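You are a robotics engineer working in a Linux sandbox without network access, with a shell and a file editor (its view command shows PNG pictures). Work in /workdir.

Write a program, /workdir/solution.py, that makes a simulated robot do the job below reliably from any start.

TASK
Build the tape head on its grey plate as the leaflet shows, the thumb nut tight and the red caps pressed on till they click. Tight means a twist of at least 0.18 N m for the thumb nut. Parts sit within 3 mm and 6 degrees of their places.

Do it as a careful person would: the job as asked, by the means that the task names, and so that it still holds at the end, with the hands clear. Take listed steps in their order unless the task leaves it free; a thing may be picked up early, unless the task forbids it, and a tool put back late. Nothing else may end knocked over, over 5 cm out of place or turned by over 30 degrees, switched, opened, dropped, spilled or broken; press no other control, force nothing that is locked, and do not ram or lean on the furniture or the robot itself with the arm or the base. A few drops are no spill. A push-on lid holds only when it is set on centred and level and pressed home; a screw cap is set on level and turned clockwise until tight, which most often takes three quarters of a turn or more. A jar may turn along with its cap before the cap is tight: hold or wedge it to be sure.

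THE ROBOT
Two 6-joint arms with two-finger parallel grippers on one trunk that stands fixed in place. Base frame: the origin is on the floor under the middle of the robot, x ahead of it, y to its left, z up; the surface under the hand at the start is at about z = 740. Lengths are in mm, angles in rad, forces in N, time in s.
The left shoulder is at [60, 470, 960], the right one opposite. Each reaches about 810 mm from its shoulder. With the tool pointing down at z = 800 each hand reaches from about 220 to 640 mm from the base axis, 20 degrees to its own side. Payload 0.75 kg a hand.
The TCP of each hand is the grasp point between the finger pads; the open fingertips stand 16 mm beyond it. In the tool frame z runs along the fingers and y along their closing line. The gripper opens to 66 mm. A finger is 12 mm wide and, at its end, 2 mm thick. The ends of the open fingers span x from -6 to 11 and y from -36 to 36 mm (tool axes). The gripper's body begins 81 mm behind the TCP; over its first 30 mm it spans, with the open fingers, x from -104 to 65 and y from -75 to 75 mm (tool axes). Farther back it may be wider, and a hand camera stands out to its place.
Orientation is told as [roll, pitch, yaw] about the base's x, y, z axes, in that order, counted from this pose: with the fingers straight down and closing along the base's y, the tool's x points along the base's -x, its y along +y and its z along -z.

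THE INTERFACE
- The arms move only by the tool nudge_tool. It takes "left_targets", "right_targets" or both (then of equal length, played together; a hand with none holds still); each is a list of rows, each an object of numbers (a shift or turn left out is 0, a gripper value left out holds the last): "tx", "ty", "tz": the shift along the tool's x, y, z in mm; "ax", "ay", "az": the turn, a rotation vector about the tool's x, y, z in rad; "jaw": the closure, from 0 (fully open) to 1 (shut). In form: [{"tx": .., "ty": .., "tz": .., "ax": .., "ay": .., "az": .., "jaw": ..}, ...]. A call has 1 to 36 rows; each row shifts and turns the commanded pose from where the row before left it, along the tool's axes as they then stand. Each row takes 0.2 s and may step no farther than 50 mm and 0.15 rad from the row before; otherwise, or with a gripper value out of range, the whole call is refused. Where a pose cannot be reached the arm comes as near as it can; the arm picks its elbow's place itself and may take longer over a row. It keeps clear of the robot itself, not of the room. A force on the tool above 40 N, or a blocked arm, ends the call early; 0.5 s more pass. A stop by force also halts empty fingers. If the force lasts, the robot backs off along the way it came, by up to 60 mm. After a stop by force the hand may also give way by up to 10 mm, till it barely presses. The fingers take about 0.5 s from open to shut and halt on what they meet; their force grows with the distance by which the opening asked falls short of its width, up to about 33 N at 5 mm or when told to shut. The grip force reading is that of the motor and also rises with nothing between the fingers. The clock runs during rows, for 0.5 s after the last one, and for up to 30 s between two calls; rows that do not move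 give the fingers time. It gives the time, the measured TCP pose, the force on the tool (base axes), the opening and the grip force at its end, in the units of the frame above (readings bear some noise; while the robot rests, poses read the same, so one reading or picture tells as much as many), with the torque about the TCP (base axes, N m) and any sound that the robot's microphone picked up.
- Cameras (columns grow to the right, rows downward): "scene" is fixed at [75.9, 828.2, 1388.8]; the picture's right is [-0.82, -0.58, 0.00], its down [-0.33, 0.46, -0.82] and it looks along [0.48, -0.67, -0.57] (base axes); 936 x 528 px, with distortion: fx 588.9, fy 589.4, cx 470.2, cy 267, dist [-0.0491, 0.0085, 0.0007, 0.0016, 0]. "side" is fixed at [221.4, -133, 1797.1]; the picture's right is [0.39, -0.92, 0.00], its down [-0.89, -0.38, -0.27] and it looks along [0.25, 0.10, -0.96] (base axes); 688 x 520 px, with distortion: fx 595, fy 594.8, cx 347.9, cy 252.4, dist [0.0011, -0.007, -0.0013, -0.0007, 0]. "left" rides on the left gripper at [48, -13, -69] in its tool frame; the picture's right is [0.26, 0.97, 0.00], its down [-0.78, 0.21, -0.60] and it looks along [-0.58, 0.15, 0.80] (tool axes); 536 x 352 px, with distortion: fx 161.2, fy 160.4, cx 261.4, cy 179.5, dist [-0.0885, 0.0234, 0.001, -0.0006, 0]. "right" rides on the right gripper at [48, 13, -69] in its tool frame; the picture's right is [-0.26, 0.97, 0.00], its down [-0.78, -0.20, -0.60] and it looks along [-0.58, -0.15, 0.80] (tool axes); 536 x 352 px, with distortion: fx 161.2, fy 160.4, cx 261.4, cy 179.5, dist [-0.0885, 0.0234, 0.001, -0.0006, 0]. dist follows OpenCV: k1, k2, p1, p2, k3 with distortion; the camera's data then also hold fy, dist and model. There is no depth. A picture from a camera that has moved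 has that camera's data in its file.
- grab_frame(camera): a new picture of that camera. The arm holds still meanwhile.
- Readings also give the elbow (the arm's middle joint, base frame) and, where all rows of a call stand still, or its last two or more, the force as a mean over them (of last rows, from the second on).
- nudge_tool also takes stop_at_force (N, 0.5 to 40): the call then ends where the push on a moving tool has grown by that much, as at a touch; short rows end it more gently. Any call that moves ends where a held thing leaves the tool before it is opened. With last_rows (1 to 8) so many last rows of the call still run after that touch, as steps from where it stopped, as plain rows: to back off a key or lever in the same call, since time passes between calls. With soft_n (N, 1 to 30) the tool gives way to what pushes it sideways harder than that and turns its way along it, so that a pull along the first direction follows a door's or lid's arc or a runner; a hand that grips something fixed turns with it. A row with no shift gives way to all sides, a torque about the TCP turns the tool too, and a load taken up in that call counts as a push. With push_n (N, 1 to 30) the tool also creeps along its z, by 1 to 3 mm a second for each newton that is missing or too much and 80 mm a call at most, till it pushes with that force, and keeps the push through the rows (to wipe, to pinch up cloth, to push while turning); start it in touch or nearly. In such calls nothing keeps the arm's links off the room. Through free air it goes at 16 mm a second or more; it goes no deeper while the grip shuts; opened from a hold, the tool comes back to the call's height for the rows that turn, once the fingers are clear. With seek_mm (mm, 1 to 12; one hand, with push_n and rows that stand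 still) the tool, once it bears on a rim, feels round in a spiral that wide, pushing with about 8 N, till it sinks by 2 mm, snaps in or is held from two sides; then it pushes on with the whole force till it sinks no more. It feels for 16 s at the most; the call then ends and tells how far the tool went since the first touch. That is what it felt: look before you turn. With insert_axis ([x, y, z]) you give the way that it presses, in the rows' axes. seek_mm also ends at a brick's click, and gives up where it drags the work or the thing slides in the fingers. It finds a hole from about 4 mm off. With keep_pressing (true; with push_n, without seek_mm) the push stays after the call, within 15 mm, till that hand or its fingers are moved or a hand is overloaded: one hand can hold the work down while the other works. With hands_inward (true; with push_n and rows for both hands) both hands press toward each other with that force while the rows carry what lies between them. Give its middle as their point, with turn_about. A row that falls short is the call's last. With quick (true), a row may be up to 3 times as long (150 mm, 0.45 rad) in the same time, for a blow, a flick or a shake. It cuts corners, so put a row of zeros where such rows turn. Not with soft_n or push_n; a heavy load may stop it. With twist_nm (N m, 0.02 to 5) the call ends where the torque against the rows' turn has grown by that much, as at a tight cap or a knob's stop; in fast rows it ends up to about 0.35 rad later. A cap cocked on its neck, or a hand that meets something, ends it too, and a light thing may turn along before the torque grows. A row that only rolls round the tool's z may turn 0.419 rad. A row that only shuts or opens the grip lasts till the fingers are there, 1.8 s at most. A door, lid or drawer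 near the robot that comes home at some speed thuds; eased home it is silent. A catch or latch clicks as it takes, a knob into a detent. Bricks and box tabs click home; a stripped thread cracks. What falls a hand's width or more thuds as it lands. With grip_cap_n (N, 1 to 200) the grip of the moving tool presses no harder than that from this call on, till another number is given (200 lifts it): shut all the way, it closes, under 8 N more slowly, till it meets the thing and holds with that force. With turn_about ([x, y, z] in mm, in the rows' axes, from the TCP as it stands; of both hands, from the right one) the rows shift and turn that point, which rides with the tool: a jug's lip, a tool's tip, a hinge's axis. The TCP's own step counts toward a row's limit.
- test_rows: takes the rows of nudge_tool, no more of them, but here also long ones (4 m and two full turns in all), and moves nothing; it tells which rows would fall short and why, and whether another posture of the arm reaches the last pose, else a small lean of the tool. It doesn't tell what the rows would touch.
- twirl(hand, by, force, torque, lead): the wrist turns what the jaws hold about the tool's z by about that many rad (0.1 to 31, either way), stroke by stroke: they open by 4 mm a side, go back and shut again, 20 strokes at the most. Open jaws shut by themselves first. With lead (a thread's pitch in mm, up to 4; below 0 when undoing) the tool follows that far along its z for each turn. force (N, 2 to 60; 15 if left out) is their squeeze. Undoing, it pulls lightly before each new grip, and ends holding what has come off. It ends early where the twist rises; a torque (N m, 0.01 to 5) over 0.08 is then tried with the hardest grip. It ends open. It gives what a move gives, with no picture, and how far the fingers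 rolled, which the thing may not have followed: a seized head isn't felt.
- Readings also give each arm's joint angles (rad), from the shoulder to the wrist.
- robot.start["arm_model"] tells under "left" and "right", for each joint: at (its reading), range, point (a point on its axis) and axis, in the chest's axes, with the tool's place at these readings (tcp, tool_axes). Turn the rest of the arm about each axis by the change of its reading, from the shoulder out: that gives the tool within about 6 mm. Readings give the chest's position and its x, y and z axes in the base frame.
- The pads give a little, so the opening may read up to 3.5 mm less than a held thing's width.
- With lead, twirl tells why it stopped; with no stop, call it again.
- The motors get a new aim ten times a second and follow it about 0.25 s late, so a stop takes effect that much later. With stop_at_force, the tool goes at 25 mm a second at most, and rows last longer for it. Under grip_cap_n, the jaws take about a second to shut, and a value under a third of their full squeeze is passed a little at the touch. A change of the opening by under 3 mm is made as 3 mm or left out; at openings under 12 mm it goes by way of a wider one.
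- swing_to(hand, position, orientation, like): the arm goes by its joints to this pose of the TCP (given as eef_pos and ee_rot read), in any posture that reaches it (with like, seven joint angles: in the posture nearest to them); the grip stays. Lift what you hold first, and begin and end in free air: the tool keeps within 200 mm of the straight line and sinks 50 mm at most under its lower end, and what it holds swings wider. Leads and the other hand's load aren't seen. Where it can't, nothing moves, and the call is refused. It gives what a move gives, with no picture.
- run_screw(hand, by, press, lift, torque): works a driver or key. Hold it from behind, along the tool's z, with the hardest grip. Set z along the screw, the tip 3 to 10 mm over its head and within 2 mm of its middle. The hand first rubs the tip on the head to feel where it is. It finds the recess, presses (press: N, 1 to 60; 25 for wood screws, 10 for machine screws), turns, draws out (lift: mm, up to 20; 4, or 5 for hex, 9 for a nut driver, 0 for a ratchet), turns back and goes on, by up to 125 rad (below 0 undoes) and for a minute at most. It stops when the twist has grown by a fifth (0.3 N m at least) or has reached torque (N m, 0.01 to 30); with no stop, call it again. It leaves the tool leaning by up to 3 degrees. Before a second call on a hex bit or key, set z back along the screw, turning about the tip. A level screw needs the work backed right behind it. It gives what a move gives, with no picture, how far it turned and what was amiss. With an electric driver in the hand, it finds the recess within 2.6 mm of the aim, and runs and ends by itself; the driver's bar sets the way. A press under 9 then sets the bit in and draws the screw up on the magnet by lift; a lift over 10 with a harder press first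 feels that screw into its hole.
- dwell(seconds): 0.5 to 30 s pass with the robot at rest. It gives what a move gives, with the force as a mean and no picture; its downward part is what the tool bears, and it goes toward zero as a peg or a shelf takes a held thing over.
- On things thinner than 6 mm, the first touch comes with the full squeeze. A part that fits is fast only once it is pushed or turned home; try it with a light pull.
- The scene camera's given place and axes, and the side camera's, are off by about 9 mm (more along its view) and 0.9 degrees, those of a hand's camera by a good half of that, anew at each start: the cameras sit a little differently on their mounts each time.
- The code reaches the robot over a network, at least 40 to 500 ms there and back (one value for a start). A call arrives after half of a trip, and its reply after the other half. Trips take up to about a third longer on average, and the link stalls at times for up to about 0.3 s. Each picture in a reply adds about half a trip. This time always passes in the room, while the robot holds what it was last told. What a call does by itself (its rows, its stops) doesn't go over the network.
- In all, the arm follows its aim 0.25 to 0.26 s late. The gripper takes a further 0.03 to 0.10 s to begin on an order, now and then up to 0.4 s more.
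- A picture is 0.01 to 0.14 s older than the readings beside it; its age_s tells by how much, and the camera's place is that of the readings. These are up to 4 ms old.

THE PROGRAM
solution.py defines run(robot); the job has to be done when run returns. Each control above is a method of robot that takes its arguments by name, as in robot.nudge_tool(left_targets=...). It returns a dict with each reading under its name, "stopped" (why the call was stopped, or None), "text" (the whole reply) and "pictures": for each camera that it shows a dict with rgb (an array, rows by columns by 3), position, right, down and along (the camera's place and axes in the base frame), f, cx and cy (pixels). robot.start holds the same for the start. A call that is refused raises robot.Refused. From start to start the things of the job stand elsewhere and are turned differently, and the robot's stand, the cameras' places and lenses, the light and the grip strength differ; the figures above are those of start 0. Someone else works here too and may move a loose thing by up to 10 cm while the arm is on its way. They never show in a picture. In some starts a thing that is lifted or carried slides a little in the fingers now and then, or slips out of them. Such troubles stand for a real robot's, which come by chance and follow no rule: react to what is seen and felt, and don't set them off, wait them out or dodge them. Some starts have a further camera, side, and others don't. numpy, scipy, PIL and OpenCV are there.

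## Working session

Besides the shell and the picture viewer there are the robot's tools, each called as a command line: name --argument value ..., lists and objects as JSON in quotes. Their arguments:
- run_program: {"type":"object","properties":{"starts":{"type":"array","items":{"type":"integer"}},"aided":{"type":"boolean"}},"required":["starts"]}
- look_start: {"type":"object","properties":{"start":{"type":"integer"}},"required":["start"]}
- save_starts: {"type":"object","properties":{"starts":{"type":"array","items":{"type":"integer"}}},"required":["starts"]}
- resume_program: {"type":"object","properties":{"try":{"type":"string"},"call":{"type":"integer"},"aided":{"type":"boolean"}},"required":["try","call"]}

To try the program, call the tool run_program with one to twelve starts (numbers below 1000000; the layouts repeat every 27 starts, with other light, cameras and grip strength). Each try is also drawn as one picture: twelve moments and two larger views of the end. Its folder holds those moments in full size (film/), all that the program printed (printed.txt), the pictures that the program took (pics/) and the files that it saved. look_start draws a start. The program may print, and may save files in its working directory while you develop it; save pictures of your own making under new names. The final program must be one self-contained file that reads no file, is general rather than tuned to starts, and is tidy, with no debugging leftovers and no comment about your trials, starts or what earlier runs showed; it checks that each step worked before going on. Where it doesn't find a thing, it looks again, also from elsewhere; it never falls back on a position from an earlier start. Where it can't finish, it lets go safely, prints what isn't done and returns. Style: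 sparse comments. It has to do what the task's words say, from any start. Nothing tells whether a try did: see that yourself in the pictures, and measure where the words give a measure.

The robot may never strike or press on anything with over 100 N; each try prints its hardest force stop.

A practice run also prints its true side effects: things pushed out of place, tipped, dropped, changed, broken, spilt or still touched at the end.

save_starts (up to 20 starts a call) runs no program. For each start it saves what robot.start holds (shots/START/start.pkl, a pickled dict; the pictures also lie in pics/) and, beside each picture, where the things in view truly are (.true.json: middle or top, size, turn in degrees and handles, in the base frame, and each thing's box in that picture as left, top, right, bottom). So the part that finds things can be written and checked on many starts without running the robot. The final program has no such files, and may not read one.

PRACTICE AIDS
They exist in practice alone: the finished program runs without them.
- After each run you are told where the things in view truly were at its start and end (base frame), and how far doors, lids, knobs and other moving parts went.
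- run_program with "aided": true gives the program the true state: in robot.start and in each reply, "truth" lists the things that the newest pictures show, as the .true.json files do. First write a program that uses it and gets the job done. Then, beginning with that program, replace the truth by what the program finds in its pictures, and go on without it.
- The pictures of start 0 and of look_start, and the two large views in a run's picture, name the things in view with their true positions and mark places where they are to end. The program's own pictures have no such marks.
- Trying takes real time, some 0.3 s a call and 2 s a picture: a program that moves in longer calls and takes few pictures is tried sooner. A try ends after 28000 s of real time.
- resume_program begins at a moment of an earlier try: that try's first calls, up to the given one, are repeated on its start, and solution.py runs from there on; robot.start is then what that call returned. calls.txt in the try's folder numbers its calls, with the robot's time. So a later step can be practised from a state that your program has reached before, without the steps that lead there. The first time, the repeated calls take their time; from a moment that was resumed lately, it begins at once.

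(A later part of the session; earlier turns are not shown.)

```bash
cd /workdir; mkdir -p dev; cat > dev/common.py <<'E'
import json,pickle,numpy as np
def truth(s):
    out={}
    for c in ['scene','side','left','right']:
        try: T=json.load(open(f'/workdir/shots/{s}/pics/000_{c}.true.json'))['things']
        except FileNotFoundError: continue
        for t in T:
            out[(t['name'],tuple(t['centre']))]=t
    return list(out.values())
def start(s): return pickle.load(open(f'/workdir/shots/{s}/start.pkl','rb'))
E
cd dev; python3 -c "
from common import *
for s in range(40):
    T=truth(s); S=start(s)
    print(s, list(S['pictures']), 'scene',S['pictures']['scene']['position'], S['left_eef_pos'],S['right_eef_pos'], S['chest position'])
    print('    ', '; '.join(f\"{t['name'].split()[-1][:4]} {t['centre'][0]:.0f},{t['centre'][1]:.0f}\"+(f\" y{t['yaw']:.0f} {t['size']} {t['foot_top_z']}\" if t['name'] in('leaflet','tape head plate') else '') for t in T if 'plug' not in t['name'] and 'lead' not in t['name']))
"
```

```text
0 ['scene', 'right', 'left', 'side'] scene [  75.9  828.2 1388.8] [280.4, 69.1, 1059.0] [368.8, -254.7, 976.8] [0.1, 0.1, 959.9]
     ring 561,268; hub 437,324; roll 586,497; disc 684,-219; slee 601,-336; roll 571,-93; roll 531,-148; roll 485,-94; wipe 476,-191; nut 476,-243; cap 402,121; cap 416,-49; cap 655,-301
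1 ['scene', 'right', 'left', 'side'] scene [ 527.  -782.2 1855.5] [281.2, 65.2, 1079.1] [313.1, -163.3, 1056.7] [0.1, -0.0, 959.9]
     ring 421,449; hub 337,329; roll 585,400; disc 545,-284; slee 414,-250; roll 300,-172; roll 641,-206; roll 381,-296; wipe 405,-134; nut 634,-291; cap 398,-197; cap 496,-116; cap 554,-161; plat 435,78 y-90 [250.0, 136.0, 99.0] [740.0, 839.0]; leaf 611,78 y-90 [420.0, 145.0, 287.0] [740.0, 1027.0]
2 ['scene', 'right', 'left', 'side'] scene [   8.8  364.  1771.2] [329.5, 125.6, 1030.3] [316.1, -725.0, 983.7] [0.2, 0.1, 960.0]
     ring 488,466; hub 447,334; roll 623,412; disc 714,-210; slee 528,-325; roll 358,-209; roll 390,-36; roll 637,-325; wipe 470,-153; nut 598,-236; cap 586,-119; cap 405,-164; cap 539,-165
3 ['scene', 'right', 'left', 'side'] scene [ 469.1  838.4 1549.2] [316.4, 157.8, 1050.2] [332.3, -117.0, 978.1] [0.0, 0.1, 959.9]
     ring 358,492; hub 488,448; roll 675,391; disc 632,-240; slee 460,-66; roll 345,-176; roll 408,-60; roll 358,-246; wipe 530,-98; nut 429,-122; cap 376,181; cap 498,-268; cap 342,34; plat 485,128 y-90 [250.0, 136.0, 99.0] [740.0, 839.0]
4 ['scene', 'right', 'left', 'side'] scene [ 184.8  256.2 1811. ] [389.7, 147.3, 952.8] [382.0, -165.4, 975.4] [-0.1, -0.1, 959.9]
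     ring 393,456; hub 369,308; roll 537,390; disc 522,-266; slee 389,-188; roll 323,-146; roll 389,-100; roll 325,-256; wipe 314,116; nut 466,-97; cap 287,198; cap 398,-247; cap 509,-172; plat 435,78 y-90 [250.0, 136.0, 99.0] [740.0, 839.0]; leaf 611,78 y-90 [420.0, 145.0, 287.0] [740.0, 1027.0]
5 ['scene', 'right', 'left', 'side'] scene [  12.4  147.2 1813.8] [275.4, 88.2, 1074.7] [312.0, -165.1, 1061.1] [-0.1, -0.1, 960.0]
     ring 642,365; hub 434,478; roll 380,291; disc 592,-277; slee 563,-191; roll 290,-140; roll 372,-87; roll 387,-270; wipe 521,-181; nut 429,-166; cap 327,-256; cap 472,-307; cap 331,28; plat 435,78 y-90 [250.0, 136.0, 99.0] [740.0, 839.0]; leaf 604,97 y-87 [420.0, 145.0, 287.0] [740.0, 1027.0]
6 ['scene', 'right', 'left', 'side'] scene [ 172.  -512.8 1613.2] [345.9, 66.4, 1010.1] [371.6, -189.5, 1015.4] [-0.1, -0.0, 959.7]
     ring 312,493; hub 366,359; roll 533,391; disc 595,-224; slee 326,-262; roll 313,181; roll 395,-283; roll 490,-234; wipe 283,-14; nut 409,-123; cap 392,-231; cap 339,-62; cap 268,-235; plat 435,78 y-90 [250.0, 136.0, 99.0] [740.0, 839.0]; leaf 594,80 y-90 [420.0, 145.0, 287.0] [740.0, 1027.0]
7 ['scene', 'right', 'left', 'side'] scene [  67.6  203.6 1828.5] [344.3, 73.1, 978.1] [408.9, -293.1, 1042.1] [0.1, -0.0, 960.0]
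     ring 347,444; hub 395,330; roll 556,409; disc 500,-222; slee 341,-79; roll 348,-137; roll 315,-254; roll 374,-221; wipe 393,-88; nut 605,-309; cap 305,-25; cap 401,-161; cap 444,-136; plat 435,78 y-90 [250.0, 136.0, 99.0] [740.0, 839.0]; leaf 603,70 y-88 [420.0, 145.0, 287.0] [740.0, 1027.0]
8 ['scene', 'right', 'left', 'side'] scene [ 465.2 -667.3 1471.8] [336.7, 105.4, 995.8] [328.0, -129.6, 1049.1] [0.0, -0.1, 960.1]
     ring 461,389; hub 314,318; roll 594,418; disc 572,-260; slee 468,-222; roll 313,130; roll 349,-132; roll 309,-266; wipe 536,-181; nut 314,-34; cap 374,-78; cap 427,-125; cap 391,-206; plat 435,78 y-90 [250.0, 136.0, 99.0] [740.0, 839.0]; leaf 611,78 y-90 [420.0, 145.0, 287.0] [740.0, 1027.0]
9 ['scene', 'right', 'left', 'side'] scene [-134.6 -450.1 1515.3] [279.0, 73.1, 1046.4] [445.8, -325.6, 1035.6] [0.0, 0.0, 960.0]
     ring 333,329; hub 342,506; roll 593,411; disc 555,-259; slee 353,-295; roll 319,-36; roll 348,-104; roll 402,-274; wipe 556,-346; nut 444,-135; cap 292,154; cap 395,-179; cap 473,-273; plat 435,78 y-90 [250.0, 136.0, 99.0] [740.0, 839.0]; leaf 591,83 y-90 [420.0, 145.0, 287.0] [740.0, 1027.0]
10 ['scene', 'right', 'left', 'side'] scene [ 138.5  840.  1481.4] [344.4, 77.0, 1036.1] [392.4, -284.6, 1001.3] [-0.0, -0.0, 959.9]
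     ring 580,355; hub 365,326; roll 566,478; disc 423,-222; slee 521,-255; roll 351,-325; roll 305,55; roll 324,-243; wipe 409,-125; nut 422,-359; cap 343,-115; cap 454,-86; cap 613,-316; plat 435,78 y-90 [250.0, 136.0, 99.0] [740.0, 839.0]; leaf 592,86 y-90 [420.0, 145.0, 287.0] [740.0, 1027.0]
11 ['scene', 'right', 'left', 'side'] scene [   9.6 -737.8 1819.8] [283.6, 52.8, 1046.1] [405.5, -288.5, 1001.0] [-0.3, -0.1, 960.0]
     ring 411,214; hub 492,365; roll 666,417; disc 633,-227; slee 557,-103; roll 512,-257; roll 397,11; roll 416,-294; wipe 494,-320; nut 460,-176; cap 516,-89; cap 710,-167; cap 636,-339
12 ['scene', 'right', 'left', 'side'] scene [  86.7 -737.  1383.3] [340.5, 91.2, 985.1] [259.9, -125.9, 1079.2] [0.2, -0.0, 960.0]
     ring 331,470; hub 382,324; roll 560,366; disc 557,-286; slee 442,-345; roll 308,29; roll 316,-214; roll 339,-281; wipe 433,-147; nut 448,-106; cap 330,-33; cap 290,-116; cap 340,-119; plat 435,78 y-90 [250.0, 136.0, 99.0] [740.0, 839.0]; leaf 602,39 y-91 [420.0, 145.0, 287.0] [740.0, 1027.0]
13 ['scene', 'right', 'left', 'side'] scene [ 257.4 -676.  1497.7] [272.0, 97.6, 1071.6] [263.1, -118.7, 1082.2] [0.1, 0.1, 959.9]
     ring 370,441; hub 416,294; roll 622,466; disc 667,-263; slee 507,-230; roll 552,-213; roll 365,26; roll 383,-249; wipe 688,-169; nut 366,-186; cap 367,83; cap 475,-284; cap 403,-102; plat 485,78 y-90 [250.0, 136.0, 99.0] [740.0, 839.0]; leaf 654,86 y-89 [420.0, 145.0, 287.0] [740.0, 1027.0]
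14 ['scene', 'right', 'left', 'side'] scene [  85.2  142.4 1834.6] [339.2, 98.0, 1023.0] [319.2, -151.4, 1045.4] [-0.1, 0.0, 959.9]
     ring 346,444; hub 378,318; roll 609,423; disc 542,-322; slee 408,-260; roll 433,-171; roll 321,-110; roll 312,116; wipe 294,-231; nut 380,-114; cap 519,-217; cap 646,-249; cap 368,-192; plat 435,78 y-90 [250.0, 136.0, 99.0] [740.0, 839.0]; leaf 611,78 y-90 [420.0, 145.0, 287.0] [740.0, 1027.0]
15 ['scene', 'right', 'left', 'side'] scene [ 368.6 -637.  1508.1] [341.1, 87.9, 1016.1] [311.2, -167.0, 1058.6] [-0.1, 0.1, 959.9]
     ring 473,275; hub 348,313; roll 544,388; disc 471,-265; slee 471,-91; roll 474,-158; roll 318,-97; roll 327,-46; wipe 303,-282; nut 324,-162; cap 273,127; cap 309,18; cap 648,-257; plat 435,78 y-90 [250.0, 136.0, 99.0] [740.0, 839.0]; leaf 610,90 y-90 [420.0, 145.0, 287.0] [740.0, 1027.0]
16 ['scene', 'right', 'left', 'side'] scene [ 210.4  861.3 1401. ] [282.8, 58.9, 1052.0] [418.5, -298.0, 1046.5] [0.1, -0.2, 960.1]
     ring 334,474; hub 356,308; roll 537,431; disc 597,-218; slee 486,-94; roll 305,-216; roll 331,-108; roll 395,-141; wipe 425,-221; nut 496,-235; cap 313,103; cap 325,-29; cap 502,-337; plat 435,78 y-90 [250.0, 136.0, 99.0] [740.0, 839.0]
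17 ['scene', 'right', 'left', 'side'] scene [ -43.1 -362.1 1678.4] [348.1, 56.7, 1034.9] [388.8, -249.6, 1041.6] [0.2, 0.0, 960.0]
     ring 469,279; hub 331,318; roll 550,521; disc 617,-274; slee 429,-171; roll 301,58; roll 490,-251; roll 480,-324; wipe 285,-84; nut 351,-319; cap 306,153; cap 617,-169; cap 361,-162; plat 435,78 y-90 [250.0, 136.0, 99.0] [740.0, 839.0]; leaf 613,87 y-89 [420.0, 145.0, 287.0] [740.0, 1027.0]
18 ['scene', 'right', 'left', 'side'] scene [ 382.7 -955.2 1769.8] [337.4, 100.3, 1003.4] [330.8, -255.4, 1073.8] [-0.2, -0.0, 959.9]
     ring 346,451; hub 404,305; roll 581,416; disc 655,-295; slee 517,-124; roll 424,-207; roll 363,-260; roll 373,41; wipe 448,-152; nut 341,-134; cap 532,-180; cap 348,-3; cap 420,-293; plat 485,78 y-90 [250.0, 136.0, 99.0] [740.0, 839.0]; leaf 653,74 y-87 [420.0, 145.0, 287.0] [740.0, 1027.0]
19 ['scene', 'right', 'left', 'side'] scene [-158.3  570.9 1603.2] [338.4, 98.5, 1034.3] [321.1, -147.1, 1049.5] [-0.0, 0.0, 959.9]
     ring 341,447; hub 383,318; roll 582,445; disc 547,-268; slee 397,-273; roll 327,-118; roll 302,149; roll 312,70; wipe 340,-255; nut 642,-330; cap 375,-183; cap 287,21; cap 329,-319; plat 435,78 y-90 [250.0, 136.0, 99.0] [740.0, 839.0]; leaf 602,86 y-90 [420.0, 145.0, 287.0] [740.0, 1027.0]
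20 ['scene', 'right', 'left', 'side'] scene [  11.7  791.2 1389.9] [267.4, 110.3, 1074.2] [363.1, -206.1, 1028.9] [0.0, -0.1, 960.1]
     ring 418,511; hub 431,363; roll 645,454; disc 609,-201; slee 357,-263; roll 371,-9; roll 412,-72; roll 519,-154; wipe 344,197; nut 449,-148; cap 435,-195; cap 397,-182; cap 404,-316
21 ['scene', 'right', 'left', 'side'] scene [  30.3 -374.5 1681.3] [337.1, 102.4, 1034.0] [421.4, -238.5, 987.1] [-0.1, 0.1, 959.9]
     ring 311,175; hub 386,314; roll 572,435; disc 573,-235; slee 454,-251; roll 352,-295; roll 418,-121; roll 308,-163; wipe 581,-331; nut 518,-341; cap 288,-86; cap 316,115; cap 295,69; plat 435,78 y-90 [250.0, 136.0, 99.0] [740.0, 839.0]; leaf 598,58 y-91 [420.0, 145.0, 287.0] [740.0, 1027.0]
22 ['scene', 'right', 'left', 'side'] scene [ 443.2  897.4 1438.5] [332.1, 118.4, 978.3] [359.7, -211.8, 1049.0] [-0.1, -0.0, 960.1]
     ring 395,449; hub 404,306; roll 635,434; disc 639,-271; slee 366,-232; roll 497,-99; roll 505,-239; roll 534,-146; wipe 429,-127; nut 429,-276; cap 360,44; cap 482,-292; cap 378,-121; plat 485,78 y-90 [250.0, 136.0, 99.0] [740.0, 839.0]; leaf 653,85 y-93 [420.0, 145.0, 287.0] [740.0, 1027.0]
23 ['scene', 'right', 'left', 'side'] scene [ -15.8   26.5 1836.2] [285.5, 42.0, 1075.5] [380.7, -281.2, 1038.1] [0.1, -0.0, 960.1]
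     ring 320,457; hub 382,309; roll 552,422; disc 608,-326; slee 400,-256; roll 330,149; roll 321,-206; roll 289,-34; wipe 448,-111; nut 389,-149; cap 335,-98; cap 342,-154; cap 505,-260; plat 435,78 y-90 [250.0, 136.0, 99.0] [740.0, 839.0]
24 ['scene', 'right', 'left', 'side'] scene [ 515.5 -790.7 1783.5] [370.3, 191.4, 999.8] [341.8, -83.4, 996.7] [-0.1, 0.0, 959.9]
     ring 515,412; hub 398,429; roll 628,538; disc 604,-186; slee 432,9; roll 332,-89; roll 416,-83; roll 436,-187; wipe 363,316; nut 504,-175; cap 389,-190; cap 365,-2; cap 375,189; plat 485,178 y-90 [250.0, 136.0, 99.0] [740.0, 839.0]; leaf 654,186 y-90 [420.0, 145.0, 287.0] [740.0, 1027.0]
25 ['scene', 'right', 'left', 'side'] scene [  71.   111.7 1781.5] [271.7, 97.7, 1076.2] [312.6, -164.9, 1081.0] [-0.0, -0.1, 960.2]
     ring 526,348; hub 334,380; roll 533,467; disc 586,-244; slee 317,127; roll 301,6; roll 459,-155; roll 404,-288; wipe 302,-47; nut 486,-333; cap 413,-127; cap 345,-91; cap 451,-91; plat 435,78 y-90 [250.0, 136.0, 99.0] [740.0, 839.0]; leaf 611,78 y-90 [420.0, 145.0, 287.0] [740.0, 1027.0]
26 ['scene', 'right', 'left', 'side'] scene [  48.8 -717.4 1153.9] [333.8, 114.7, 980.2] [310.8, -167.8, 1077.4] [0.0, 0.0, 960.0]
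     ring 401,560; hub 456,438; roll 664,408; disc 517,-208; slee 609,-170; roll 442,-62; roll 361,-197; roll 421,-281; wipe 421,-123; nut 341,-266; cap 651,-221; cap 363,-106; cap 316,-171; plat 485,128 y-90 [250.0, 136.0, 99.0] [740.0, 839.0]; leaf 658,100 y-90 [420.0, 145.0, 287.0] [740.0, 1027.0]
27 ['scene', 'right', 'left', 'side'] scene [ 534.6 -738.3 1896.6] [337.0, 104.8, 1021.7] [371.8, -244.2, 1068.9] [-0.0, 0.0, 960.1]
     ring 561,268; hub 437,324; roll 586,497; disc 684,-219; slee 601,-336; roll 571,-93; roll 531,-148; roll 485,-94; wipe 476,-191; nut 476,-243; cap 402,121; cap 416,-49; cap 655,-301; plat 535,78 y-90 [250.0, 136.0, 99.0] [740.0, 839.0]
28 ['scene', 'right', 'left', 'side'] scene [ 391.3 -859.5 1785.4] [333.1, 115.5, 984.2] [368.3, -195.5, 1028.1] [0.0, 0.0, 960.2]
     ring 421,449; hub 337,329; roll 585,400; disc 545,-284; slee 414,-250; roll 300,-172; roll 641,-206; roll 381,-296; wipe 405,-134; nut 634,-291; cap 398,-197; cap 496,-116; cap 554,-161; plat 435,78 y-90 [250.0, 136.0, 99.0] [740.0, 839.0]; leaf 611,78 y-90 [420.0, 145.0, 287.0] [740.0, 1027.0]
29 ['scene', 'right', 'left', 'side'] scene [ 178.1 -802.9 1086.2] [267.4, 109.1, 1078.1] [326.2, -132.5, 1019.4] [-0.0, -0.1, 960.1]
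     ring 488,466; hub 447,334; roll 623,412; disc 714,-210; slee 528,-325; roll 358,-209; roll 390,-36; roll 637,-325; wipe 470,-153; nut 598,-236; cap 586,-119; cap 405,-164; cap 539,-165; plat 535,78 y-90 [250.0, 136.0, 99.0] [740.0, 839.0]
30 ['scene', 'right', 'left', 'side'] scene [ 126.  -374.3 1690.5] [417.4, 220.9, 981.6] [342.6, -81.9, 996.1] [-0.0, -0.2, 960.0]
     ring 358,492; hub 488,448; roll 675,391; disc 632,-240; slee 460,-66; roll 345,-176; roll 408,-60; roll 358,-246; wipe 530,-98; nut 429,-122; cap 376,181; cap 498,-268; cap 342,34; plat 485,128 y-90 [250.0, 136.0, 99.0] [740.0, 839.0]; leaf 647,79 y-89 [420.0, 145.0, 287.0] [740.0, 1027.0]
31 ['scene', 'right', 'left', 'side'] scene [ 509.5 -728.5 1359.5] [333.9, 113.1, 1004.9] [267.2, -108.7, 1066.0] [0.1, 0.0, 960.1]
     ring 393,456; hub 369,308; roll 537,390; disc 522,-266; slee 389,-188; roll 323,-146; roll 389,-100; roll 325,-256; wipe 314,116; nut 466,-97; cap 287,198; cap 398,-247; cap 509,-172; plat 435,78 y-90 [250.0, 136.0, 99.0] [740.0, 839.0]; leaf 611,78 y-90 [420.0, 145.0, 287.0] [740.0, 1027.0]
32 ['scene', 'right', 'left', 'side'] scene [  17.6  146.1 1816.1] [371.5, 191.6, 1010.3] [367.1, -197.0, 974.9] [-0.1, 0.0, 960.0]
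     ring 642,365; hub 434,478; roll 380,291; disc 592,-277; slee 563,-192; roll 290,-140; roll 372,-87; roll 387,-270; wipe 521,-181; nut 429,-166; cap 327,-256; cap 472,-307; cap 331,28; plat 435,78 y-90 [250.0, 136.0, 99.0] [740.0, 839.0]; leaf 604,96 y-88 [420.0, 145.0, 287.0] [740.0, 1027.0]
33 ['scene', 'right', 'left', 'side'] scene [-198.  -515.7 1372.2] [338.3, 100.3, 1005.5] [428.7, -248.2, 994.4] [-0.0, 0.0, 960.1]
     ring 312,493; hub 366,359; roll 533,391; disc 595,-225; slee 326,-262; roll 313,181; roll 394,-283; roll 490,-235; wipe 283,-14; nut 409,-123; cap 392,-231; cap 338,-62; cap 268,-235; plat 435,78 y-90 [250.0, 136.0, 99.0] [740.0, 839.0]; leaf 594,80 y-90 [420.0, 145.0, 287.0] [740.0, 1027.0]
34 ['scene', 'right', 'left', 'side'] scene [ 498.2 -548.3 1629.8] [335.8, 107.2, 997.4] [366.8, -198.7, 993.2] [-0.1, 0.1, 960.2]
     ring 347,444; hub 395,330; roll 556,409; disc 500,-222; slee 341,-79; roll 348,-137; roll 315,-254; roll 374,-221; wipe 393,-88; nut 605,-309; cap 305,-25; cap 401,-161; cap 444,-136; plat 435,78 y-90 [250.0, 136.0, 99.0] [740.0, 839.0]; leaf 603,70 y-88 [420.0, 145.0, 287.0] [740.0, 1027.0]
35 ['scene', 'right', 'left', 'side'] scene [ -80.7 -391.6 1595.9] [331.0, 122.8, 1011.3] [356.9, -216.2, 1059.2] [-0.1, -0.0, 960.0]
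     ring 461,389; hub 314,318; roll 594,418; disc 572,-260; slee 468,-222; roll 313,130; roll 349,-132; roll 309,-266; wipe 536,-181; nut 314,-34; cap 374,-78; cap 427,-125; cap 391,-206; plat 435,78 y-90 [250.0, 136.0, 99.0] [740.0, 839.0]; leaf 611,78 y-90 [420.0, 145.0, 287.0] [740.0, 1027.0]
36 ['scene', 'right', 'left', 'side'] scene [ 407.8 1033.7 1855.8] [342.8, 80.5, 1041.1] [317.5, -154.1, 1067.3] [0.1, 0.3, 960.1]
     ring 333,330; hub 341,506; roll 593,411; disc 555,-259; slee 353,-294; roll 319,-36; roll 348,-103; roll 402,-274; wipe 557,-346; nut 445,-135; cap 292,154; cap 396,-179; cap 474,-273; plat 435,78 y-90 [250.0, 136.0, 99.0] [740.0, 839.0]; leaf 591,83 y-90 [420.0, 145.0, 287.0] [740.0, 1027.0]
37 ['scene', 'right', 'left', 'side'] scene [-218.6 -453.  1477.6] [283.4, 54.4, 1046.4] [378.5, -286.4, 1003.2] [0.1, -0.1, 959.9]
     ring 580,355; hub 365,326; roll 566,478; disc 423,-222; slee 521,-255; roll 351,-325; roll 305,55; roll 324,-243; wipe 409,-125; nut 422,-359; cap 343,-115; cap 454,-86; cap 613,-316; plat 435,78 y-90 [250.0, 136.0, 99.0] [740.0, 839.0]
38 ['scene', 'right', 'left', 'side'] scene [ 189.   312.5 1788.3] [284.6, 46.6, 1060.2] [372.5, -273.6, 1027.0] [-0.1, 0.2, 960.0]
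     ring 411,214; hub 492,365; roll 666,417; disc 633,-227; slee 557,-103; roll 512,-257; roll 397,11; roll 416,-294; wipe 494,-320; nut 460,-176; cap 516,-89; cap 710,-167; cap 636,-339
39 ['scene', 'right', 'left', 'side'] scene [ 497.4  983.5 1856.9] [322.5, 144.7, 1040.8] [320.7, -147.6, 1058.5] [0.1, -0.1, 959.8]
     ring 331,470; hub 382,324; roll 560,366; disc 557,-286; slee 442,-345; roll 308,29; roll 316,-214; roll 339,-281; wipe 433,-147; nut 448,-106; cap 330,-33; cap 290,-116; cap 340,-119; plat 435,78 y-90 [250.0, 136.0, 99.0] [740.0, 839.0]; leaf 602,39 y-91 [420.0, 145.0, 287.0] [740.0, 1027.0]
```

```bash
cd /workdir; cat > solution.py <<'E'
import numpy as np, pickle
from scipy.spatial.transform import Rotation as Rot
R0=np.diag([-1.,1,-1])
def rot_of(rpy): return Rot.from_euler('xyz',rpy).as_matrix()@R0
def run(robot):
    s=robot.start
    print(s['truth'] if 'truth' in s else None)
    def go(hand,p,R):
        rpy=Rot.from_matrix(R@R0.T).as_euler('xyz')
        try:
            r=robot.swing_to(hand=hand,position=list(map(float,p)),orientation=list(map(float,rpy)))
            print(hand,p,rpy,'\n',r['text'])
        except robot.Refused as e: print('refused',p,e); return
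        r=robot.grab_frame(camera=hand)
        print(r.keys())
    Rp=lambda a: Rot.from_euler('y',a).as_matrix()@R0
    for z in (1010,920):
        for y in (200,80,-20):
            go('left',[500 if z>950 else 480,y,z],Rp(-0.5))
    go('left',[300,250,1000],Rp(0))
    go('right',[380,60,900],Rp(0))
    go('right',[430,60,880],Rp(0.4))
    r=robot.nudge_tool(right_targets=[{'tz':-10}])
    print(r.keys(), r['pictures'].keys(), r['text'])
E
```

```text
(no output)
```

run_program --starts '[1]' --aided true

```text
start 1: the program ran to its end; ended at 19 s after 16 calls; force stops 0; side effects: none; picture: runs/004_start1/film.png
truly, at the start (base frame, mm): brake ring middle [421.0, 449.0, 745.0], turned -81.0 degrees; reel hub middle [337.0, 329.0, 757.0], turned 18.0 degrees; amber tape roll middle [585.0, 400.0, 755.0], turned 135.0 degrees; clamp disc middle [545.0, -284.0, 748.0], turned -162.0 degrees; spacer sleeve middle [414.0, -250.0, 746.0], turned -86.0 degrees; guide roller middle [300.0, -172.0, 759.0], turned 141.0 degrees; pinch roller middle [641.0, -206.0, 759.0], turned -102.0 degrees; guide roller middle [381.0, -296.0, 759.0], turned 91.0 degrees; felt wiper middle [405.0, -134.0, 763.0], turned 61.0 degrees; thumb nut middle [634.0, -291.0, 748.0], turned 90.0 degrees; retaining cap middle [398.0, -197.0, 747.0], turned -82.0 degrees; retaining cap middle [496.0, -116.0, 747.0], turned -145.0 degrees; retaining cap middle [554.0, -161.0, 747.0], turned -21.0 degrees; tape head plate middle [435.0, 78.0, 789.0], turned -90.0 degrees; leaflet middle [611.0, 78.0, 883.0], turned -90.0 degrees; red plug middle [219.0, -434.0, 746.0], turned -90.0 degrees
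truly, at the end (base frame, mm): brake ring middle [421.0, 449.0, 745.0], turned -81.0 degrees; reel hub middle [337.0, 329.0, 757.0], turned 18.0 degrees; amber tape roll middle [585.0, 400.0, 755.0], turned 135.0 degrees; clamp disc middle [545.0, -284.0, 748.0], turned -162.0 degrees; spacer sleeve middle [414.0, -250.0, 746.0], turned -86.0 degrees; guide roller middle [300.0, -172.0, 759.0], turned 141.0 degrees; pinch roller middle [641.0, -206.0, 759.0], turned -102.0 degrees; guide roller middle [381.0, -296.0, 759.0], turned 91.0 degrees; felt wiper middle [405.0, -134.0, 763.0], turned 61.0 degrees; thumb nut middle [634.0, -291.0, 748.0], turned 90.0 degrees; retaining cap middle [398.0, -197.0, 747.0], turned -82.0 degrees; retaining cap middle [496.0, -116.0, 747.0], turned -145.0 degrees; retaining cap middle [554.0, -161.0, 747.0], turned -21.0 degrees; tape head plate middle [435.0, 78.0, 789.0], turned -90.0 degrees; leaflet middle [611.0, 78.0, 883.0], turned -90.0 degrees; red plug middle [219.0, -434.0, 746.0], turned -90.0 degrees
11, 0.01, 0.004]
right_force: [0.1, 1.8, 1.0]
right_moment: [-0.04, -0.1, -0.03]
right_gripper_width: 66.1
right_gripper_force: 0.0
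right_joint angles: [0.881, 0.14, 0.0, 1.405, 0.002, 1.613, 0.878]
right_elbow: [124.1, -392.0, 1249.1]
chest position: [0.1, -0.0, 959.9]
chest axes: [[1.0, 0.0, 0.0], [0.0, 1.0, 0.0], [0.0, 0.0, 1.0]]
dict_keys(['stopped', 'text', 'taken', 'truth', 'pictures'])
left [300, 250, 1000] [0. 0. 0.] 
 time_s: 16.0
left_eef_pos: [299.7, 249.5, 993.3]
left_ee_rot: [0.016, 0.016, -0.004]
left_force: [6.7, -7.3, 1.8]
left_moment: [0.19, 0.16, -0.01]
left_gripper_width: 66.1
left_gripper_force: 0.2
left_joint angles: [0.744, -0.068, 0.0, 1.876, 0.0, 1.358, 0.74]
left_elbow: [88.9, 443.9, 1263.0]
right_eef_pos: [312.7, -163.0, 1057.0]
right_ee_rot: [-0.011, 0.01, 0.002]
right_force: [0.4, 0.9, 1.1]
right_moment: [-0.04, -0.04, -0.02]
right_gripper_width: 66.1
right_gripper_force: 0.1
right_joint angles: [0.881, 0.14, 0.0, 1.405, 0.003, 1.613, 0.878]
right_elbow: [124.1, -392.0, 1249.1]
chest position: [0.1, -0.0, 959.9]
chest axes: [[1.0, 0.0, 0.0], [0.0, 1.0, 0.0], [0.0, 0.0, 1.0]]
dict_keys(['stopped', 'text', 'taken', 'truth', 'pictures'])
refused [380, 60, 900] it found no way there; nothing moved
refused [430, 60, 880] it found no way there; nothing moved
dict_keys(['stopped', 'text', 'time_s', 'left_eef_pos', 'left_ee_rot', 'left_force', 'left_moment', 'left_gripper_width', 'left_gripper_force', 'left_joint angles', 'left_elbow', 'right_eef_pos', 'right_ee_rot', 'right_force', 'right_moment', 'right_gripper_width', 'right_gripper_force', 'right_joint angles', 'right_elbow', "right joints allow a turn about the tool's z of", 'chest position', 'chest axes', 'truth', 'pictures']) dict_keys([]) time_s: 18.6
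left_eef_pos: [299.3, 249.8, 993.0]
left_ee_rot: [0.016, 0.017, -0.004]
left_force: [6.9, -6.6, 1.1]
left_moment: [0.22, 0.13, 0.0]
left_gripper_width: 66.1
left_gripper_force: 0.1
left_joint angles: [0.744, -0.07, 0.0, 1.878, 0.0, 1.358, 0.738]
left_elbow: [88.0, 443.9, 1263.1]
right_eef_pos: [311.8, -164.0, 1064.1]
right_ee_rot: [-0.014, 0.014, 0.002]
right_force: [-3.7, -4.7, -5.4]
right_moment: [0.09, -0.15, -0.02]
right_gripper_width: 66.1
right_gripper_force: 0.0
right_joint angles: [0.881, 0.14, 0.0, 1.381, 0.003, 1.642, 0.878]
right_elbow: [124.1, -392.0, 1249.1]
right joints allow a turn about the tool's z of: [2.094, -3.84]
chest position: [0.1, -0.0, 959.9]
chest axes: [[1.0, 0.0, 0.0], [0.0, 1.0, 0.0], [0.0, 0.0, 1.0]]
```

```bash
cd /workdir; ls runs/004_start1 runs/004_start1/*/; cat runs/004_start1/calls.txt; grep -v -E "^(left_|right_|chest|dict)" runs/004_start1/printed.txt | cut -c1-400; grep -E "left_(eef|ee_|force|mom)" runs/004_start1/printed.txt
```

```text
runs/004_start1:
calls.txt
film
film.png
pics
printed.txt
solution.py

runs/004_start1/film/:
00_0s.png
01_0s.png
02_5s.png
03_5s.png
04_5s.png
05_13s.png
06_13s.png
07_19s.png
08_19s.png
09_19s.png
10_19s.png
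11_19s.png

runs/004_start1/pics/:
000_left.json
000_left.png
000_right.json
000_right.png
000_scene.json
000_scene.png
000_side.json
000_side.png
002_left.json
002_left.png
004_left.json
004_left.png
008_left.json
008_left.png
010_left.json
010_left.png
013_left.json
013_left.png
015_left.json
015_left.png
1 1.8 s swing_to
2 2.3 s grab_frame
3 4.2 s swing_to
4 4.7 s grab_frame
5 7.4 s swing_to
6 8.0 s grab_frame
7 9.8 s swing_to
8 10.3 s grab_frame
9 12.6 s swing_to
10 13.0 s grab_frame
11 16.0 s swing_to
12 16.4 s grab_frame
13 18.6 s nudge_tool
[{'name': 'brake ring', 'centre': [421.0, 449.0, 745.0], 'size': [44.0, 44.0, 10.0], 'yaw': -81.0, 'tilt': 0, 'foot_top_z': [740.0, 750.0]}, {'name': 'reel hub', 'centre': [337.0, 329.0, 757.0], 'size': [120.0, 120.0, 34.0], 'yaw': 18.0, 'tilt': 0, 'foot_top_z': [740.0, 773.0]}, {'name': 'amber tape roll', 'centre': [585.0, 400.0, 755.0], 'size': [110.0, 110.0, 30.0], 'yaw': 135.0, 'tilt': 0, 'foo
left [500, 200, 1010] [ 0.  -0.5  0. ] 
 time_s: 1.8
left [500, 80, 1010] [ 0.  -0.5  0. ] 
 time_s: 4.2
refused [500, -20, 1010] it found no way there; nothing moved
left [480, 200, 920] [ 0.  -0.5  0. ] 
 time_s: 7.4
left [480, 80, 920] [ 0.  -0.5  0. ] 
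 time_s: 9.8
left [480, -20, 920] [ 0.  -0.5  0. ] 
 time_s: 12.6
left [300, 250, 1000] [0. 0. 0.] 
 time_s: 16.0
refused [380, 60, 900] it found no way there; nothing moved
refused [430, 60, 880] it found no way there; nothing moved
right joints allow a turn about the tool's z of: [2.094, -3.84]
left_eef_pos: [500.1, 199.7, 992.8]
left_ee_rot: [0.023, -0.462, -0.007]
left_force: [11.4, -8.4, 0.7]
left_moment: [0.08, 0.22, 0.11]
left_eef_pos: [496.8, 80.4, 1000.1]
left_ee_rot: [0.012, -0.483, -0.011]
left_force: [-10.7, 12.8, -4.1]
left_moment: [-0.23, -0.07, -0.11]
left_eef_pos: [478.3, 200.3, 904.5]
left_ee_rot: [0.028, -0.471, -0.01]
left_force: [8.8, -7.8, -2.6]
left_moment: [0.16, 0.14, 0.14]
left_eef_pos: [476.8, 82.4, 910.7]
left_ee_rot: [0.021, -0.485, -0.016]
left_force: [-9.1, 9.5, -1.5]
left_moment: [-0.16, -0.16, -0.15]
left_eef_pos: [479.0, -17.9, 908.6]
left_ee_rot: [0.021, -0.492, -0.007]
left_force: [-10.7, 16.1, -2.5]
left_moment: [-0.16, -0.15, -0.06]
left_eef_pos: [299.7, 249.5, 993.3]
left_ee_rot: [0.016, 0.016, -0.004]
left_force: [6.7, -7.3, 1.8]
left_moment: [0.19, 0.16, -0.01]
dict_keys(['stopped', 'text', 'time_s', 'left_eef_pos', 'left_ee_rot', 'left_force', 'left_moment', 'left_gripper_width', 'left_gripper_force', 'left_joint angles', 'left_elbow', 'right_eef_pos', 'right_ee_rot', 'right_force', 'right_moment', 'right_gripper_width', 'right_gripper_force', 'right_joint angles', 'right_elbow', "right joints allow a turn about the tool's z of", 'chest position', 'chest axes', 'truth', 'pictures']) dict_keys([]) time_s: 18.6
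left_eef_pos: [299.3, 249.8, 993.0]
left_ee_rot: [0.016, 0.017, -0.004]
left_force: [6.9, -6.6, 1.1]
left_moment: [0.22, 0.13, 0.0]
```

View /workdir/runs/004_start1/film.png

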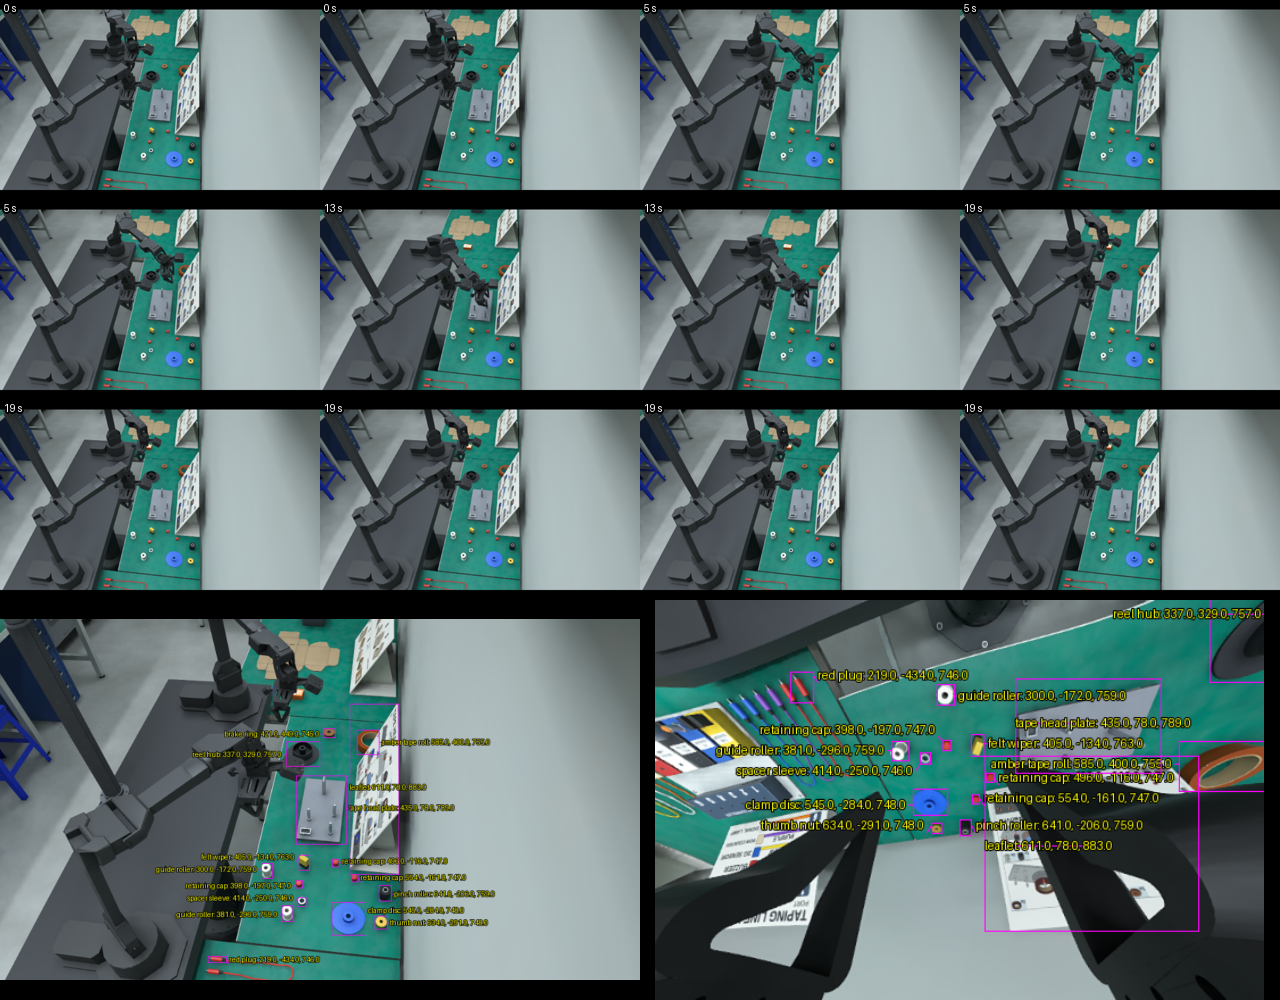

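```bash
cd /workdir; mkdir -p v; python3 -c "
import cv2,numpy as np
ims=[cv2.resize(cv2.imread(f'runs/004_start1/pics/{n}_left.png')[::-1,::-1],None,fx=1.6,fy=1.6,interpolation=cv2.INTER_CUBIC) for n in ['002','004','008','010','013','015']]
cv2.imwrite('v/a.png',np.vstack([np.hstack(ims[i:i+2]) for i in (0,2,4)]))
"
```

```text
(no output)
```

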